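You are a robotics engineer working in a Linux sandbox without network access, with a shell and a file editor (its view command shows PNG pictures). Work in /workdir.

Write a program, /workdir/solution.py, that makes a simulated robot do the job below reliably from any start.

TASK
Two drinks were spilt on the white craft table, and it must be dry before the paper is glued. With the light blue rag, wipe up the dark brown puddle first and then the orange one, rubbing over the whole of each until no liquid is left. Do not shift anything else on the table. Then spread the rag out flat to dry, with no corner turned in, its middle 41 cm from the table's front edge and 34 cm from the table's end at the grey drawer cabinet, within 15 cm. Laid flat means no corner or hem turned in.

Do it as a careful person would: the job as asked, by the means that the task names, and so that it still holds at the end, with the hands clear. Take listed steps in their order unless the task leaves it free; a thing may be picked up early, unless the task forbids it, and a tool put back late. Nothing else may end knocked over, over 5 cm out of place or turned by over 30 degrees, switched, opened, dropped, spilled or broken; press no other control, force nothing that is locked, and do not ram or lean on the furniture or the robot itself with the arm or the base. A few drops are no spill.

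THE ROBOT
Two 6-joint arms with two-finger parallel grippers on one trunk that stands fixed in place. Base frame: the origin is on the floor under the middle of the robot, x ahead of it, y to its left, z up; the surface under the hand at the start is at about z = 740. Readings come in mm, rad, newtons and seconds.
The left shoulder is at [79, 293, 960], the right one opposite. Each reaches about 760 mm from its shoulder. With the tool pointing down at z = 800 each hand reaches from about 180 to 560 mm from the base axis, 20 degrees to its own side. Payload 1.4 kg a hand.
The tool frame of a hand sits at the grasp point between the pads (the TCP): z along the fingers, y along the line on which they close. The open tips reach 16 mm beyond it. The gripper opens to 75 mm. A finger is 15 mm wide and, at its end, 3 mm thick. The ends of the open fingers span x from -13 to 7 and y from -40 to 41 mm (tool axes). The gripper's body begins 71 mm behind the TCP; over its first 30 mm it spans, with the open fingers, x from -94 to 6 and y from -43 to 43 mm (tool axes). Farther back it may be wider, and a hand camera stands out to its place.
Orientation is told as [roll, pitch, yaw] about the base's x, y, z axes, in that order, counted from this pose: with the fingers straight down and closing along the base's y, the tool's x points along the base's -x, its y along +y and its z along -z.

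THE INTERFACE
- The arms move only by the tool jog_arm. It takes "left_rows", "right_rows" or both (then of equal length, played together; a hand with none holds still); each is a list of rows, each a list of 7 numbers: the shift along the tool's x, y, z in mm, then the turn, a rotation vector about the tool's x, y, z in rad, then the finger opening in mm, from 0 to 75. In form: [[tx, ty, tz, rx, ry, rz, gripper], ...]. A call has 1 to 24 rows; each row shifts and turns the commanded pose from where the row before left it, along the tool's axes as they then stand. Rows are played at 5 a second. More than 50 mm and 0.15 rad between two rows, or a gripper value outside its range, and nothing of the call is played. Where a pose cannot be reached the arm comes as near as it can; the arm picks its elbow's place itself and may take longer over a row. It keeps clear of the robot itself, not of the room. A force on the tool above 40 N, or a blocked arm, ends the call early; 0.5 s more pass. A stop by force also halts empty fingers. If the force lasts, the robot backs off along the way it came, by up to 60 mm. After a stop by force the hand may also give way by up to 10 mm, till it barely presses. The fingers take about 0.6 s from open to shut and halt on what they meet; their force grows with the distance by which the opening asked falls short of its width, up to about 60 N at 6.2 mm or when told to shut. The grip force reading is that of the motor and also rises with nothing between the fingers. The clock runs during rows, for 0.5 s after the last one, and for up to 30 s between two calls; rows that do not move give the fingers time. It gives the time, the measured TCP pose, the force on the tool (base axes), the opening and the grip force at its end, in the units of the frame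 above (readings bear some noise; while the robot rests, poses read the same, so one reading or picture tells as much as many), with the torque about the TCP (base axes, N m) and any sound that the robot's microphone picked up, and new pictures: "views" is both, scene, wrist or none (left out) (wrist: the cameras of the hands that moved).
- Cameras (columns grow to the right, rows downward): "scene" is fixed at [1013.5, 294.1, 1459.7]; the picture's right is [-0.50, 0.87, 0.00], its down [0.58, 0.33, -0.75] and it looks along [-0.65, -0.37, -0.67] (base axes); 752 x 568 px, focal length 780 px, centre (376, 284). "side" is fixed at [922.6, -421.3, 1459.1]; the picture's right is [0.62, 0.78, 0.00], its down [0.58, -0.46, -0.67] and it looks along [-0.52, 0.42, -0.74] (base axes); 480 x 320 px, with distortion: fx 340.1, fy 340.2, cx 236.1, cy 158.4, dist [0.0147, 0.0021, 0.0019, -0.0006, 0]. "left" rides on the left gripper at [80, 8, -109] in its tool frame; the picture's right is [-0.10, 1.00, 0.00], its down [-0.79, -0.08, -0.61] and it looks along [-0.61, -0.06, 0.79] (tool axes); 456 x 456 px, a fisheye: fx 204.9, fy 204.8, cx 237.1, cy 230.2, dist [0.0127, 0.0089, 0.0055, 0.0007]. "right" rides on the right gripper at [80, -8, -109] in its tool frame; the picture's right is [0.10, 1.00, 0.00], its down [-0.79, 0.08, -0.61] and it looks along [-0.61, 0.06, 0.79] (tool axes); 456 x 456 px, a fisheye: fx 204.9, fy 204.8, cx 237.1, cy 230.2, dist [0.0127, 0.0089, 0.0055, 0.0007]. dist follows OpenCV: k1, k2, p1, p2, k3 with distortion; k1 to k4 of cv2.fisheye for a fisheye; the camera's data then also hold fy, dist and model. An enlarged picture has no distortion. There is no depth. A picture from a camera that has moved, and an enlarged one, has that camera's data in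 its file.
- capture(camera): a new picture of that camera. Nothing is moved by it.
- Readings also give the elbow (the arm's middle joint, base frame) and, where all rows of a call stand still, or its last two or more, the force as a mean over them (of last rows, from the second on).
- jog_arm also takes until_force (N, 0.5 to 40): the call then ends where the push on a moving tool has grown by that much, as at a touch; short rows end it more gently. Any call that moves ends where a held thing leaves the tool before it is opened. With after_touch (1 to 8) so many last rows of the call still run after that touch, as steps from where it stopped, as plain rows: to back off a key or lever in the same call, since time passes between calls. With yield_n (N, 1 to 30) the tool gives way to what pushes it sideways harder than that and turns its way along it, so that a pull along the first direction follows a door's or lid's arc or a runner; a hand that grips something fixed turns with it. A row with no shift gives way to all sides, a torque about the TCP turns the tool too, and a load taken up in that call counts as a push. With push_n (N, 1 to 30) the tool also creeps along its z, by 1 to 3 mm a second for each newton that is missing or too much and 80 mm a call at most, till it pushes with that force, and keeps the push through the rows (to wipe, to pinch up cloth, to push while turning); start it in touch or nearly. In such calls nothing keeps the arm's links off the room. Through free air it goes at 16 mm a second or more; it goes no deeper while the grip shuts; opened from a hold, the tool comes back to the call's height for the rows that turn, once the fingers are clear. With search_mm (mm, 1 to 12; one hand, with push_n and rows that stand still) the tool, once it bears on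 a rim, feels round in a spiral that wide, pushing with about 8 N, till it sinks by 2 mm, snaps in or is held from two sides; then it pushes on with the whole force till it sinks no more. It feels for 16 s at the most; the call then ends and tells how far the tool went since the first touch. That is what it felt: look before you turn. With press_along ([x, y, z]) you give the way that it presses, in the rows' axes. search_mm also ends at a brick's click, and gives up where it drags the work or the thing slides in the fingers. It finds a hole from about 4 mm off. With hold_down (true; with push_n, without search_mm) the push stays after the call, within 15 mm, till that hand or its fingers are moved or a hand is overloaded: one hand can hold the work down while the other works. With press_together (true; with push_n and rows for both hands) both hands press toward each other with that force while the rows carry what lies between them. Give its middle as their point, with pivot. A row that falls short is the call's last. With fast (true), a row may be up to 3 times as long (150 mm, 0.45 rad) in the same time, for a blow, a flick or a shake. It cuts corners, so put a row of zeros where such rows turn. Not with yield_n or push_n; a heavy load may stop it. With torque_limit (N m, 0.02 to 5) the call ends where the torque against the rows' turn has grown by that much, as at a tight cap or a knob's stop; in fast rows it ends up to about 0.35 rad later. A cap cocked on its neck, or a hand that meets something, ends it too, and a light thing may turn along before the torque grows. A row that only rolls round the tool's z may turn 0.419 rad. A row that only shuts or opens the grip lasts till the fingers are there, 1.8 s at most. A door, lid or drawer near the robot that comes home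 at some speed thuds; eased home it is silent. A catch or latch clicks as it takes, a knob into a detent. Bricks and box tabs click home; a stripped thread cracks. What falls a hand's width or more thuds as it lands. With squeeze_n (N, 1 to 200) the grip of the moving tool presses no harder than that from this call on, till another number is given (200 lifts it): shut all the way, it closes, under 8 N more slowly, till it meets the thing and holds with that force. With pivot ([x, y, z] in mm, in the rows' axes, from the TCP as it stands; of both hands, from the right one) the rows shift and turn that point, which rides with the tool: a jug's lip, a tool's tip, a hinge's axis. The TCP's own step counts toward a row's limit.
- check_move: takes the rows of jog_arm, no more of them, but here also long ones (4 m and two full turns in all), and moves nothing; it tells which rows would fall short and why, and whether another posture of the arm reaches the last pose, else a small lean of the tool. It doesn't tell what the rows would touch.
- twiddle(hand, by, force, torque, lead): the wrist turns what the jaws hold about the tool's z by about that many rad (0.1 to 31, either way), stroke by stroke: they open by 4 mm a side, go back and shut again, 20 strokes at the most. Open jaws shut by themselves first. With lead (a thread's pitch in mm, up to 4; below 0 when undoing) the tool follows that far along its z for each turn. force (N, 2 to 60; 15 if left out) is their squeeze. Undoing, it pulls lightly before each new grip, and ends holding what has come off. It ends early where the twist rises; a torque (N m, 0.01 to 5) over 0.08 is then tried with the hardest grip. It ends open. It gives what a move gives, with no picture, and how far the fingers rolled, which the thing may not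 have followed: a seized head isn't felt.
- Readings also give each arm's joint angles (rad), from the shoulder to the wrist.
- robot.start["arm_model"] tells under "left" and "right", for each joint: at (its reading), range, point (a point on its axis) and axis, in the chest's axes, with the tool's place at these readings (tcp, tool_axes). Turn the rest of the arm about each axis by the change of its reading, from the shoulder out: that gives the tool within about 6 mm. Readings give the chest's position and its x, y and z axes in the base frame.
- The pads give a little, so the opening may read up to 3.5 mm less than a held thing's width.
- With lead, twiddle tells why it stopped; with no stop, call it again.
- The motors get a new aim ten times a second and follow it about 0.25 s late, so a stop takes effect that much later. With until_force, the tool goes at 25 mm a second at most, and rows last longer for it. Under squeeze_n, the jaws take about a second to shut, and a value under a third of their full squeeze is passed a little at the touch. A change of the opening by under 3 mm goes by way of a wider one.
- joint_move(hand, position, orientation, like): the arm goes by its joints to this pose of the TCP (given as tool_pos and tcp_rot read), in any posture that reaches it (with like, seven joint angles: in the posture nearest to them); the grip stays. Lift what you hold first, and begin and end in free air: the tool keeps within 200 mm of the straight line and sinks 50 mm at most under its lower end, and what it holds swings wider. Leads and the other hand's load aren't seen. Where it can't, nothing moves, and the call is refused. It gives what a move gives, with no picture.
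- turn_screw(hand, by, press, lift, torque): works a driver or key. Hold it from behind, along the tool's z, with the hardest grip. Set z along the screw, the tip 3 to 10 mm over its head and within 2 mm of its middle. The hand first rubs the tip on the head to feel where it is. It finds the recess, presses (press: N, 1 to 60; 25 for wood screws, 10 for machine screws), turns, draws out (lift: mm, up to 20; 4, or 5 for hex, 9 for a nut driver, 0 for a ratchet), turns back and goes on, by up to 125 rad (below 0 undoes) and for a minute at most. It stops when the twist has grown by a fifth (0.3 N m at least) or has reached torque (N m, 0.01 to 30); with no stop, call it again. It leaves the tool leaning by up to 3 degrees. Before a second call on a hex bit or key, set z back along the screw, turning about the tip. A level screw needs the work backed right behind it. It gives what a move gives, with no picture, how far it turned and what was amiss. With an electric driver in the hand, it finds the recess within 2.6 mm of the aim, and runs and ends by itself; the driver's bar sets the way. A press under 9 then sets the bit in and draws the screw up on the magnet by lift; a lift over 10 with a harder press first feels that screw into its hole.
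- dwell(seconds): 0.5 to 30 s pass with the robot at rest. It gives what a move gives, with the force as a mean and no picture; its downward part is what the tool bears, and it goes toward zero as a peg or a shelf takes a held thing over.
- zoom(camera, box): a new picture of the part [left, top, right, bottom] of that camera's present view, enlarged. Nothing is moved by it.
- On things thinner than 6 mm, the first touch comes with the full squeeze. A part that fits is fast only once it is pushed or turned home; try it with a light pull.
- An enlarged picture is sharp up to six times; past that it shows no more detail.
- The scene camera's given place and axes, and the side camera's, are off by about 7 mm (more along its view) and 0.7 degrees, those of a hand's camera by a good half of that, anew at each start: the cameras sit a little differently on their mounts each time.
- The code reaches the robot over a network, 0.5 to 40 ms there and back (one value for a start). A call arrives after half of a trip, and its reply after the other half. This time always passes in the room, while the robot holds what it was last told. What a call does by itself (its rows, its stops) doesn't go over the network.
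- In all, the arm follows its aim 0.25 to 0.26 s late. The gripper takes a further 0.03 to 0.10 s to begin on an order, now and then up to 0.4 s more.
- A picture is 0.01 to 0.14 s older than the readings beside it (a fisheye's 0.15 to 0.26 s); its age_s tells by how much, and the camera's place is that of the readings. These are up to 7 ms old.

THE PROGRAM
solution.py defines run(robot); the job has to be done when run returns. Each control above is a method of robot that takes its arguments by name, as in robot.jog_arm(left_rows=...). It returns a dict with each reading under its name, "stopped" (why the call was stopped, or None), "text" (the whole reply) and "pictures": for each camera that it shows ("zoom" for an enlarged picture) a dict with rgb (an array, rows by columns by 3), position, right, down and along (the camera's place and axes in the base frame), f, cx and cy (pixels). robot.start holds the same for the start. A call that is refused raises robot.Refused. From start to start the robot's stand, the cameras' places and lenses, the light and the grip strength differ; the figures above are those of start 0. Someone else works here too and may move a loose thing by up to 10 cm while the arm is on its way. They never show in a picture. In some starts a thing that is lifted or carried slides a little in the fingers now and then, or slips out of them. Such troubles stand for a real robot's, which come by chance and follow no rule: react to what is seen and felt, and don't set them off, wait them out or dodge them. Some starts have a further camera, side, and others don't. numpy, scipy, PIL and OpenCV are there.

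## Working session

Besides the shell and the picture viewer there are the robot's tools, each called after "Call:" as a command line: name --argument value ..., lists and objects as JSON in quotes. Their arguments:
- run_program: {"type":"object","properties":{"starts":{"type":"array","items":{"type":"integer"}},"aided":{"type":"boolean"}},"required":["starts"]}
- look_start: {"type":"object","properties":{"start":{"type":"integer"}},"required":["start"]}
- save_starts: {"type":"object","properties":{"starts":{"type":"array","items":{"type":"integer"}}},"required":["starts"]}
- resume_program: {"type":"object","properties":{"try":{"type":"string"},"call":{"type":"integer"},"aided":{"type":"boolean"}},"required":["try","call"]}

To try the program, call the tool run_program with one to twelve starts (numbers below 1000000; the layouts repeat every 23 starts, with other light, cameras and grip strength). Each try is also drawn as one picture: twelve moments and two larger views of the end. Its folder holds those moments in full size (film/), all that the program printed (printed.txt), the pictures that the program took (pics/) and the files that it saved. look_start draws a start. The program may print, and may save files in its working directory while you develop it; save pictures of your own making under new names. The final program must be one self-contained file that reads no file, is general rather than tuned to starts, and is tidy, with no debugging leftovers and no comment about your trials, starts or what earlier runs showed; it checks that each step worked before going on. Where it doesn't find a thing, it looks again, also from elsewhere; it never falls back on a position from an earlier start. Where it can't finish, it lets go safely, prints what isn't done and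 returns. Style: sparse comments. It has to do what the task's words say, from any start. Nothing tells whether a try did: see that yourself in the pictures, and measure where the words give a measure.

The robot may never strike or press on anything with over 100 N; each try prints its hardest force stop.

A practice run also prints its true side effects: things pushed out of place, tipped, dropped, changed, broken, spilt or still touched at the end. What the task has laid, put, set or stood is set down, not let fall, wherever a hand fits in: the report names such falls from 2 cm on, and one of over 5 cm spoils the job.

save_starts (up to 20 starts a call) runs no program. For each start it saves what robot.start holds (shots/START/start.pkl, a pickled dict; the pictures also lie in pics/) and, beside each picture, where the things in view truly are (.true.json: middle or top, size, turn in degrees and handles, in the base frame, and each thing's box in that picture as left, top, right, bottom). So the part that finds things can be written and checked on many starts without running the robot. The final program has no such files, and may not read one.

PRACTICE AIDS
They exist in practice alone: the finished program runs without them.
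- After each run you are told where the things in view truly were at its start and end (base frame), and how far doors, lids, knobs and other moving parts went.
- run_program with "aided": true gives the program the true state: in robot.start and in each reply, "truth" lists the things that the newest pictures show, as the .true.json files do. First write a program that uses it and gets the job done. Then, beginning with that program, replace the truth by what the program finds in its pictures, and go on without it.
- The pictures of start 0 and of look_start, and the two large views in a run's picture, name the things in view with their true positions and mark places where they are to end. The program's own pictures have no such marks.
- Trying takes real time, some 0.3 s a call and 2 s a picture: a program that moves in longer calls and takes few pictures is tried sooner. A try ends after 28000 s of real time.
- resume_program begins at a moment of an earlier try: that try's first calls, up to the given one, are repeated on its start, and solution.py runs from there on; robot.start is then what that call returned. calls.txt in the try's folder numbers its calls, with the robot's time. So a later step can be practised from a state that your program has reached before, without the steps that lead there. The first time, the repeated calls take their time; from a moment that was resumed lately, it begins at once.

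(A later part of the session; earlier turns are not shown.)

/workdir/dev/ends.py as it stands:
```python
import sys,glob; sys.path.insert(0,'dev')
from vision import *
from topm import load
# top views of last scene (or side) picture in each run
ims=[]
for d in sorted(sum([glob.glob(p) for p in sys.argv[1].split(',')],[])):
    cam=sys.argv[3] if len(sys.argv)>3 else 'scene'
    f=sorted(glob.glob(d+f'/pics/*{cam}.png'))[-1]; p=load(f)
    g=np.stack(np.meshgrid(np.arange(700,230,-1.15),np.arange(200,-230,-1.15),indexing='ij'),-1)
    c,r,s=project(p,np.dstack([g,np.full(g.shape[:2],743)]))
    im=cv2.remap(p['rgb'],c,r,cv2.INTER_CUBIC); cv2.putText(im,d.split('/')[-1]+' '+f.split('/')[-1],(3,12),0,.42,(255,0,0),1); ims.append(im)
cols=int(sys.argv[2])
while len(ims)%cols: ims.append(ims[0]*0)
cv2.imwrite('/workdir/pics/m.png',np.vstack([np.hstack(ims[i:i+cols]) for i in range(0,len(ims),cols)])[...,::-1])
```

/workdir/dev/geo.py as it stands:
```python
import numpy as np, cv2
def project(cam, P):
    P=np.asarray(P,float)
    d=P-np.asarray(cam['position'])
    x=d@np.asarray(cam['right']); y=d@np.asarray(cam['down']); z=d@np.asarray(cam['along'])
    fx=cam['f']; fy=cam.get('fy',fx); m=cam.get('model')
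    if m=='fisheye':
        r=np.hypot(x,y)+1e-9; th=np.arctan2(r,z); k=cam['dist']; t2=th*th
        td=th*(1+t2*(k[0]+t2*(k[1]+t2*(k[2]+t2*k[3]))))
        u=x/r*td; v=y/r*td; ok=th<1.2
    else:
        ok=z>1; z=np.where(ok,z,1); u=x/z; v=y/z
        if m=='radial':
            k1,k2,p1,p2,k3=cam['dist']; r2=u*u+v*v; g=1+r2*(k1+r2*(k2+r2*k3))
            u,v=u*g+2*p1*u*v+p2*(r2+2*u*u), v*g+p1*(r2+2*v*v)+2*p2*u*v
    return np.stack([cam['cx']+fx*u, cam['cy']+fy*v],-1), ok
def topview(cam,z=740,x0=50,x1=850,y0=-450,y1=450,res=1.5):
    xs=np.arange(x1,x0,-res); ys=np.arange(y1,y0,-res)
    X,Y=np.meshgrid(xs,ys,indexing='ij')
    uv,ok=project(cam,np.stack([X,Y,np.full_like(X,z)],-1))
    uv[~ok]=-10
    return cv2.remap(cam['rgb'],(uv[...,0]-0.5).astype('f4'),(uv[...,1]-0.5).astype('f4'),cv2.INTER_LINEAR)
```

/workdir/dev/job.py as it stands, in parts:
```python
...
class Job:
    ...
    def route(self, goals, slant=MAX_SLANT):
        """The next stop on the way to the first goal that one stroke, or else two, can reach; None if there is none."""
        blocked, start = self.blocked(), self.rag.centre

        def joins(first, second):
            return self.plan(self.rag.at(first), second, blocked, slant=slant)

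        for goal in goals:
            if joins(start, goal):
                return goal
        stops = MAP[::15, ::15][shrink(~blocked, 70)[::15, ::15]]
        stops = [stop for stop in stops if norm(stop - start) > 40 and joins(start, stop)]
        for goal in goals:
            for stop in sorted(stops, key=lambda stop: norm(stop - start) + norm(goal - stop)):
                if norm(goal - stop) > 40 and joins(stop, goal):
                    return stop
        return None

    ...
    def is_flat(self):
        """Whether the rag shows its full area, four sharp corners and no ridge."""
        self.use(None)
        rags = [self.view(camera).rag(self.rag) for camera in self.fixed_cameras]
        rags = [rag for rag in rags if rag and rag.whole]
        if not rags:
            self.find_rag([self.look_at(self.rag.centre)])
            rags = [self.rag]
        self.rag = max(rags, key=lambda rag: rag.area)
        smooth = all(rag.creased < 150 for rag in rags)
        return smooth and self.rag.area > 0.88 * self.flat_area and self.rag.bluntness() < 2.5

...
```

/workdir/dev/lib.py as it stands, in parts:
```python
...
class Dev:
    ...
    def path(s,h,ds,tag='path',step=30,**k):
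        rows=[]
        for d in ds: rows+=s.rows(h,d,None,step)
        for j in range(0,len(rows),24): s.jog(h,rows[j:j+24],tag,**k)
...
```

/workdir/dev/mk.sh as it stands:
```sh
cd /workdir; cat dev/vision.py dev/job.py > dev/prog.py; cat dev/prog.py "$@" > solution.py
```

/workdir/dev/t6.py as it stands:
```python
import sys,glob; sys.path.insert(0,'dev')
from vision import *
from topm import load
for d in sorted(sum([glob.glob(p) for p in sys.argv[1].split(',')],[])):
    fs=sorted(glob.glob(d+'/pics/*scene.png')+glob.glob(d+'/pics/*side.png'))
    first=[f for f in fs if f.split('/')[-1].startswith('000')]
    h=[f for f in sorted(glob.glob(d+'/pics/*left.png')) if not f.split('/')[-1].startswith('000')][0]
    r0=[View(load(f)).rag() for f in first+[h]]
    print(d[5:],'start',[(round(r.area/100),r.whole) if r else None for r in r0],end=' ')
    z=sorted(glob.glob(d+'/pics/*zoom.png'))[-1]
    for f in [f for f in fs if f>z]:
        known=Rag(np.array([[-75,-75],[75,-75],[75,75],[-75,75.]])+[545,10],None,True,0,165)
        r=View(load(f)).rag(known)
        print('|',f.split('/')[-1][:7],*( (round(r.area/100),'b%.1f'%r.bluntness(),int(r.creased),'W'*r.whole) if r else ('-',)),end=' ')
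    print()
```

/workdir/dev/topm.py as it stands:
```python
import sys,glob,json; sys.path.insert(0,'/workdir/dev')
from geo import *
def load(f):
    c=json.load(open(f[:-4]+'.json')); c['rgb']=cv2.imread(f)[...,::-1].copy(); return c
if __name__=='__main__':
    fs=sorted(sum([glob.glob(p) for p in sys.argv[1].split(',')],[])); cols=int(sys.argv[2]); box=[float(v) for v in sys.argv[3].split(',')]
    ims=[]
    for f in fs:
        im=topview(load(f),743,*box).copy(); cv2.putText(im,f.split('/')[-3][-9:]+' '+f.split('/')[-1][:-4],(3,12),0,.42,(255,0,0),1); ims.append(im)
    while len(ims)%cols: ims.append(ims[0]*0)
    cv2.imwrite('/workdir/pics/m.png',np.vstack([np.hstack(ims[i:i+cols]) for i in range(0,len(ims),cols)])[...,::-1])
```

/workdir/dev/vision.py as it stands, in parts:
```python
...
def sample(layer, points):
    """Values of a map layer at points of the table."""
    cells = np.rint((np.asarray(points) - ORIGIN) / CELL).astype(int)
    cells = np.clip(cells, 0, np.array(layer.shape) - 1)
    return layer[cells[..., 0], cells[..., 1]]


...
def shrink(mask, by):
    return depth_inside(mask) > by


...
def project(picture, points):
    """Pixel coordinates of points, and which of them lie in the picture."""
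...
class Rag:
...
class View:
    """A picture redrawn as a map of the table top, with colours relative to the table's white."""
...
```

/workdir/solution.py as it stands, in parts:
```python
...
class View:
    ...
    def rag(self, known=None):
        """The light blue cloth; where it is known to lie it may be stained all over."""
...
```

View /workdir/pics/m.png

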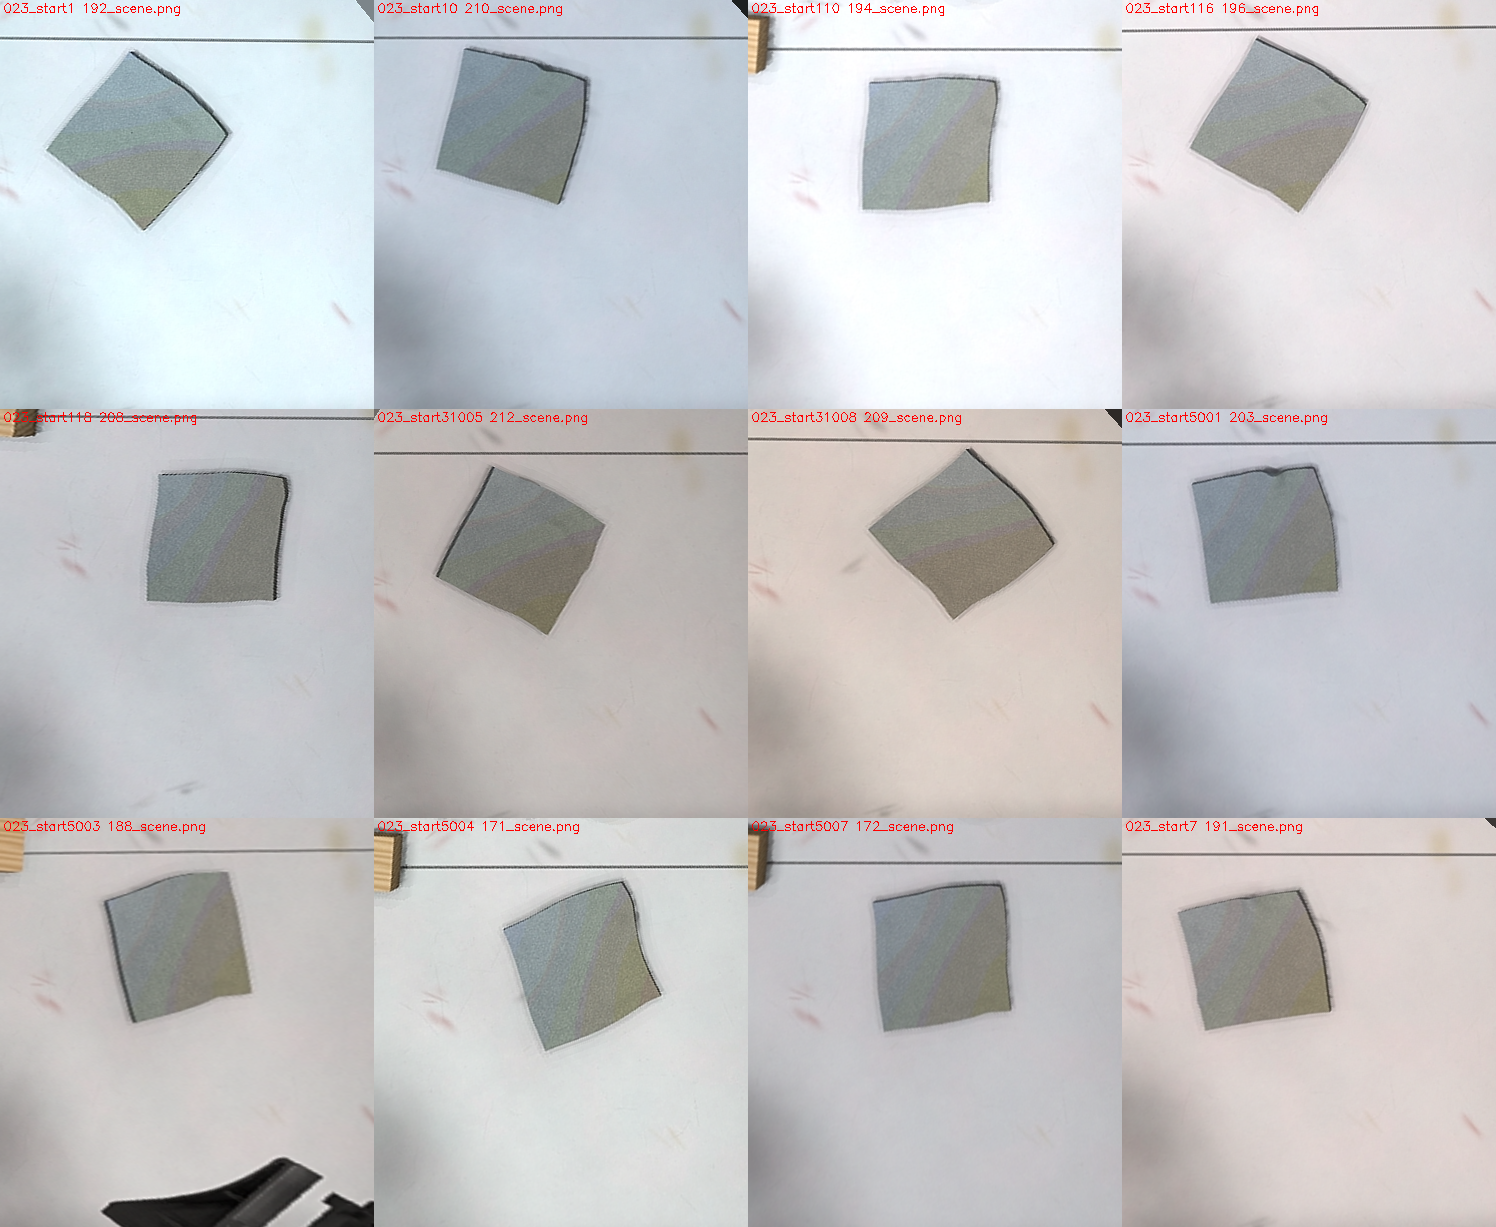

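```bash
cd /workdir && python3 - <<'EOF'
p='dev/job.py'; s=open(p).read()
a='''        smooth = all(rag.creased < 150 for rag in rags)
        return smooth and self.rag.area'''
b='''        even = all(rag.creased < 150 for rag in rags)
        return even and self.rag.area'''
assert a in s; s=s.replace(a,b)
a='''"""The next stop on the way to the first goal that one stroke, or else two, can reach; None if there is none."""'''
b='''"""The next stop on the way to the first goal that one stroke, or else two, can reach, or None."""'''
assert a in s; s=s.replace(a,b)
open(p,'w').write(s)
EOF
sh dev/mk.sh; awk 'length>120' solution.py; grep -c -E 'truth|open\(|log\(_|DISPLACE|pickle' solution.py; cp solution.py dev/clean_024.py; md5sum solution.py
```

```text
0
129097abbfa29aeea1968918bd36b96c  solution.py
```

Call:
run_program --starts '[42001,42002,42003,42004,42005,42006,42007,42008,42009,42010,42011,42012]'

```text
start 42001: the program ran to its end; ended at 192 s after 151 calls; force stops 0; side effects: none; picture: runs/024_start42001/film.png
truly, at the start (base frame, mm): blue rag middle [539.0, 216.0, 743.0]; left of the table top [585.0, -30.0, 740.0], turned -90.0 degrees
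truly, at the end (base frame, mm): blue rag middle [566.0, -60.0, 743.0]; left of the table top [585.0, -30.0, 740.0], turned -90.0 degrees; decoupage glue lid middle [533.0, -552.0, 832.0], turned -110.0 degrees; decoupage glue jar middle [533.0, -552.0, 788.0], turned -110.0 degrees
truly, parts that move: brayer roller turns from 0 (shut) to 360 (open) degrees: -0.3 at the start, -0.3 to -0.3 on the way, -0.3 at the end
Both puddles are wiped up and the rag lies flat at its place.

start 42002: the program ran to its end; ended at 182 s after 138 calls; force stops 0; side effects: none; picture: runs/024_start42002/film.png
truly, at the start (base frame, mm): blue rag middle [489.0, 266.0, 743.0]; left of the table top [535.0, 20.0, 740.0], turned -90.0 degrees; pine shelf block middle [662.0, 275.0, 749.0], turned -94.0 degrees
truly, at the end (base frame, mm): blue rag middle [523.0, 28.0, 743.0]; left of the table top [535.0, 20.0, 740.0], turned -90.0 degrees; decoupage glue lid middle [483.0, -502.0, 832.0], turned -110.0 degrees; decoupage glue jar middle [483.0, -502.0, 788.0], turned -110.0 degrees; long gingham paper middle [639.0, -382.0, 745.0]; pine shelf block middle [662.0, 275.0, 749.0], turned -94.0 degrees; house-shaped wooden box middle [542.0, -589.0, 758.0], turned -130.0 degrees; red house plaque middle [539.0, -593.0, 749.0], turned -130.0 degrees
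Both puddles are wiped up and the rag lies flat at its place.

start 42003: the program ran to its end; ended at 170 s after 134 calls; force stops 0; side effects: none; picture: runs/024_start42003/film.png
truly, at the start (base frame, mm): blue rag middle [489.0, 216.0, 743.0]; left of the table top [535.0, -30.0, 740.0], turned -90.0 degrees; pine shelf block middle [662.0, 225.0, 749.0], turned -94.0 degrees
truly, at the end (base frame, mm): blue rag middle [548.0, -32.0, 743.0]; left of the table top [535.0, -30.0, 740.0], turned -90.0 degrees; decoupage glue lid middle [483.0, -552.0, 832.0], turned -110.0 degrees; decoupage glue jar middle [483.0, -552.0, 788.0], turned -110.0 degrees; long gingham paper middle [639.0, -432.0, 745.0]; pine shelf block middle [662.0, 225.0, 749.0], turned -94.0 degrees
truly, parts that move: brayer roller turns from 0 (shut) to 360 (open) degrees: -0.3 at the start, -0.3 to -0.3 on the way, -0.3 at the end
Both puddles are wiped up and the rag lies flat at its place.

start 42004: the program ran to its end; ended at 391 s after 304 calls; force stops 0; side effects: none; picture: runs/024_start42004/film.png
truly, at the start (base frame, mm): blue rag middle [539.0, 216.0, 743.0]; left of the table top [585.0, -30.0, 740.0], turned -90.0 degrees
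truly, at the end (base frame, mm): blue rag middle [565.0, -56.0, 743.0]; left of the table top [585.0, -30.0, 740.0], turned -90.0 degrees; decoupage glue lid middle [533.0, -552.0, 832.0], turned -110.0 degrees; decoupage glue jar middle [533.0, -552.0, 788.0], turned -110.0 degrees
truly, parts that move: brayer roller turns from 0 (shut) to 360 (open) degrees: -0.3 at the start, -0.3 to -0.3 on the way, -0.3 at the end
Not done: spread the rag out (it does not lie flat at its place).

start 42005: the program ran to its end; ended at 184 s after 141 calls; force stops 0; side effects: none; picture: runs/024_start42005/film.png
truly, at the start (base frame, mm): blue rag middle [489.0, 266.0, 743.0]; left of the table top [535.0, 20.0, 740.0], turned -90.0 degrees
truly, at the end (base frame, mm): blue rag middle [549.0, 52.0, 743.0]; left of the table top [535.0, 20.0, 740.0], turned -90.0 degrees; decoupage glue lid middle [483.0, -502.0, 832.0], turned -110.0 degrees; decoupage glue jar middle [483.0, -502.0, 788.0], turned -110.0 degrees; long gingham paper middle [639.0, -382.0, 745.0]; house-shaped wooden box middle [542.0, -589.0, 758.0], turned -130.0 degrees; red house plaque middle [539.0, -593.0, 749.0], turned -130.0 degrees; pine shelf block middle [662.0, 275.0, 749.0], turned -94.0 degrees
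truly, parts that move: brayer roller turns from 0 (shut) to 360 (open) degrees: -0.3 at the start, -0.3 to -0.3 on the way, -0.3 at the end
Both puddles are wiped up and the rag lies flat at its place.

start 42006: the program ran to its end; ended at 186 s after 142 calls; force stops 0; side effects: none; picture: runs/024_start42006/film.png
truly, at the start (base frame, mm): blue rag middle [489.0, 216.0, 743.0]; left of the table top [535.0, -30.0, 740.0], turned -90.0 degrees; pine shelf block middle [662.0, 225.0, 749.0], turned -94.0 degrees; decoupage glue lid middle [483.0, -552.0, 832.0], turned -110.0 degrees; long gingham paper middle [639.0, -432.0, 745.0]; decoupage glue jar middle [483.0, -552.0, 788.0], turned -110.0 degrees
truly, at the end (base frame, mm): blue rag middle [558.0, -31.0, 743.0]; left of the table top [535.0, -30.0, 740.0], turned -90.0 degrees; decoupage glue lid middle [483.0, -552.0, 832.0], turned -110.0 degrees; decoupage glue jar middle [483.0, -552.0, 788.0], turned -110.0 degrees; long gingham paper middle [639.0, -432.0, 745.0]; pine shelf block middle [662.0, 225.0, 749.0], turned -94.0 degrees
truly, parts that move: brayer roller turns from 0 (shut) to 360 (open) degrees: -0.3 at the start, -0.3 to -0.3 on the way, -0.3 at the end
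Both puddles are wiped up and the rag lies flat at its place.

start 42007: the program ran to its end; ended at 202 s after 159 calls; force stops 0; side effects: none; picture: runs/024_start42007/film.png
truly, at the start (base frame, mm): blue rag middle [539.0, 216.0, 743.0]; left of the table top [585.0, -30.0, 740.0], turned -90.0 degrees
truly, at the end (base frame, mm): blue rag middle [526.0, 5.0, 743.0]; left of the table top [585.0, -30.0, 740.0], turned -90.0 degrees; decoupage glue lid middle [533.0, -552.0, 832.0], turned -110.0 degrees; decoupage glue jar middle [533.0, -552.0, 788.0], turned -110.0 degrees
truly, parts that move: brayer roller turns from 0 (shut) to 360 (open) degrees: -0.3 at the start, -0.3 to -0.3 on the way, -0.3 at the end
Both puddles are wiped up and the rag lies flat at its place.

start 42008: the program ran to its end; ended at 189 s after 148 calls; force stops 0; side effects: none; picture: runs/024_start42008/film.png
truly, at the start (base frame, mm): blue rag middle [489.0, 266.0, 743.0]; left of the table top [535.0, 20.0, 740.0], turned -90.0 degrees; pine shelf block middle [662.0, 275.0, 749.0], turned -94.0 degrees
truly, at the end (base frame, mm): blue rag middle [553.0, 42.0, 743.0]; left of the table top [535.0, 20.0, 740.0], turned -90.0 degrees; decoupage glue lid middle [483.0, -502.0, 832.0], turned -110.0 degrees; decoupage glue jar middle [483.0, -502.0, 788.0], turned -110.0 degrees; long gingham paper middle [639.0, -382.0, 745.0]; house-shaped wooden box middle [542.0, -589.0, 758.0], turned -130.0 degrees; red house plaque middle [539.0, -593.0, 749.0], turned -130.0 degrees; pine shelf block middle [662.0, 275.0, 749.0], turned -94.0 degrees
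truly, parts that move: brayer roller turns from 0 (shut) to 360 (open) degrees: -0.3 at the start, -0.3 to -0.3 on the way, -0.3 at the end
Both puddles are wiped up and the rag lies flat at its place.

start 42009: the program ran to its end; ended at 181 s after 136 calls; force stops 0; side effects: none; picture: runs/024_start42009/film.png
truly, at the start (base frame, mm): blue rag middle [489.0, 216.0, 743.0]; left of the table top [535.0, -30.0, 740.0], turned -90.0 degrees; decoupage glue lid middle [483.0, -552.0, 832.0], turned -110.0 degrees; decoupage glue jar middle [483.0, -552.0, 788.0], turned -110.0 degrees; long gingham paper middle [639.0, -432.0, 745.0]
truly, at the end (base frame, mm): blue rag middle [541.0, -7.0, 743.0]; left of the table top [535.0, -30.0, 740.0], turned -90.0 degrees; decoupage glue lid middle [483.0, -552.0, 832.0], turned -110.0 degrees; decoupage glue jar middle [483.0, -552.0, 788.0], turned -110.0 degrees; long gingham paper middle [639.0, -432.0, 745.0]; pine shelf block middle [662.0, 225.0, 749.0], turned -94.0 degrees
truly, parts that move: brayer roller turns from 0 (shut) to 360 (open) degrees: -0.3 at the start, -0.3 to -0.3 on the way, -0.3 at the end
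Both puddles are wiped up and the rag lies flat at its place.

start 42010: the program ran to its end; ended at 202 s after 143 calls; force stops 0; side effects: none; picture: runs/024_start42010/film.png
truly, at the start (base frame, mm): blue rag middle [489.0, 216.0, 743.0]; left of the table top [535.0, -30.0, 740.0], turned -90.0 degrees; pine shelf block middle [662.0, 225.0, 749.0], turned -94.0 degrees
truly, at the end (base frame, mm): blue rag middle [562.0, -22.0, 743.0]; left of the table top [535.0, -30.0, 740.0], turned -90.0 degrees; decoupage glue lid middle [483.0, -552.0, 832.0], turned -110.0 degrees; decoupage glue jar middle [483.0, -552.0, 788.0], turned -110.0 degrees; long gingham paper middle [639.0, -432.0, 745.0]; pine shelf block middle [662.0, 225.0, 749.0], turned -94.0 degrees
truly, parts that move: brayer roller turns from 0 (shut) to 360 (open) degrees: -0.3 at the start, -0.3 to -0.3 on the way, -0.3 at the end
Both puddles are wiped up and the rag lies flat at its place.

start 42011: the program ran to its end; ended at 179 s after 139 calls; force stops 0; side effects: none; picture: runs/024_start42011/film.png
truly, at the start (base frame, mm): blue rag middle [489.0, 216.0, 743.0]; left of the table top [535.0, -30.0, 740.0], turned -90.0 degrees; pine shelf block middle [662.0, 225.0, 749.0], turned -94.0 degrees
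truly, at the end (base frame, mm): blue rag middle [555.0, -51.0, 743.0]; left of the table top [535.0, -30.0, 740.0], turned -90.0 degrees; decoupage glue lid middle [483.0, -552.0, 832.0], turned -110.0 degrees; decoupage glue jar middle [483.0, -552.0, 788.0], turned -110.0 degrees; long gingham paper middle [639.0, -432.0, 745.0]; pine shelf block middle [662.0, 225.0, 749.0], turned -94.0 degrees
truly, parts that move: brayer roller turns from 0 (shut) to 360 (open) degrees: -0.3 at the start, -0.3 to -0.3 on the way, -0.3 at the end
Both puddles are wiped up and the rag lies flat at its place.

start 42012: the program ran to its end; ended at 265 s after 208 calls; force stops 0; side effects: none; picture: runs/024_start42012/film.png
truly, at the start (base frame, mm): blue rag middle [489.0, 216.0, 743.0]; left of the table top [535.0, -30.0, 740.0], turned -90.0 degrees; pine shelf block middle [662.0, 225.0, 749.0], turned -94.0 degrees
truly, at the end (base frame, mm): blue rag middle [543.0, -35.0, 743.0]; left of the table top [535.0, -30.0, 740.0], turned -90.0 degrees; decoupage glue lid middle [483.0, -552.0, 832.0], turned -110.0 degrees; decoupage glue jar middle [483.0, -552.0, 788.0], turned -110.0 degrees; long gingham paper middle [639.0, -432.0, 745.0]; pine shelf block middle [662.0, 225.0, 749.0], turned -94.0 degrees
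truly, parts that move: brayer roller turns from 0 (shut) to 360 (open) degrees: -0.3 at the start, -0.3 to -0.3 on the way, -0.3 at the end
Both puddles are wiped up and the rag lies flat at its place.
```

```bash
cd /workdir; python3 dev/t6.py 'runs/024*'; python3 dev/ends.py 'runs/024*' 4; cp pics/m.png pics/m2.png; cat > dev/t8.py <<'EOF'
import sys,glob; sys.path.insert(0,'dev')
from vision import *
from topm import load
rows=[]
for d in sys.argv[1].split(','):
    z=sorted(glob.glob(d+'/pics/*zoom.png'))[-1]
    for cam in('scene','side'):
        ims=[]
        for f in [f for f in sorted(glob.glob(d+f'/pics/*{cam}.png')) if f>z]:
            p=load(f); v=View(p); r=v.rag(Rag(np.array([[-75,-75],[75,-75],[75,75],[-75,75.]])+[555,-30],None,True,0,165))
            c0=r.centre if r else np.array([555,-30])
            g=np.stack(np.meshgrid(np.arange(115,-115,-1.08),np.arange(115,-115,-1.08),indexing='ij'),-1)+c0
            c,rr,s=project(p,np.dstack([g,np.full(g.shape[:2],743)])); im=cv2.remap(p['rgb'],c,rr,cv2.INTER_CUBIC)
            if r: m=sample(shrink(r.mask,10)&~v.even,g); im[m&((np.indices(m.shape).sum(0))%3==0)]=(255,0,0)
            cv2.putText(im,f.split('/')[-1],(3,12),0,.42,(255,0,0),1); ims.append(im)
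        ims=ims[:7]
        while len(ims)<7: ims.append(ims[0]*0)
        rows.append(np.hstack(ims))
cv2.imwrite('pics/m.png',np.vstack(rows)[...,::-1])
EOF
python3 dev/t8.py runs/024_start42004,runs/024_start42012
```

```text
024_start42001 start [(236, True), (241, True), (216, True)] | 177_sce 222 b1.6 0 W | 178_sid 228 b1.7 68 W 
024_start42002 start [(237, True), (244, True), (262, True)] | 162_sce 222 b3.0 0 W | 163_sid 235 b2.0 48 W 
024_start42003 start [(212, False), (203, False), (241, True)] | 157_sce 222 b1.6 0 W | 158_sid 218 b2.1 4  
024_start42004 start [(234, True), (236, True), (227, True)] | 170_sce 226 b1.9 0 W | 171_sid 225 b1.9 160 W | 172_sce 226 b1.9 0 W | 173_sid 225 b2.0 120 W | 226_sce 226 b1.8 0 W | 227_sid 225 b1.8 224 W | 228_sce 226 b1.9 0 W | 229_sid 224 b1.8 264 W | 280_sce 223 b1.8 0 W | 281_sid 223 b2.0 260 W | 282_sce 223 b1.8 0 W | 283_sid 222 b1.9 268 W | 334_sce 221 b1.7 0 W | 335_sid 221 b1.9 232 W | 336_sce 221 b1.7 0 W | 337_sid 222 b2.0 268 W 
024_start42005 start [(238, False), (243, True), (242, True)] | 165_sce 232 b1.9 104 W | 166_sid 222 b1.8 0 W 
024_start42006 start [(219, False), (236, True), (256, True)] | 167_sce 224 b1.7 0 W | 168_sid 225 b1.9 0 W 
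024_start42007 start [(239, True), (212, False), (236, True)] | 184_sce 220 b1.6 0 W | 185_sid 223 b1.8 0 W 
024_start42008 start [(223, False), (236, True), (242, True)] | 172_sce 220 b1.6 24 W | 173_sid 224 b1.9 76 W 
024_start42009 start [(166, False), (241, True), (238, True)] | 160_sce 209 b1.9 0 W | 161_sid 222 b1.8 12 W 
024_start42010 start [(214, False), (231, True), (235, True)] | 169_sce 216 b1.8 0 W | 170_sid 223 b1.5 0 W 
024_start42011 start [(220, True), (220, False), (235, True)] | 163_sce 216 b2.0 0 W | 164_sid 226 b1.8 0 W 
024_start42012 start [(245, True), (221, False), (228, True)] | 167_sce 233 b2.5 20 W | 168_sid 232 b1.7 24 W | 169_sce 233 b2.3 20 W | 170_sid 232 b1.7 24 W | 240_sce 230 b1.5 0 W | 241_sid 221 b1.7 24 W 
```

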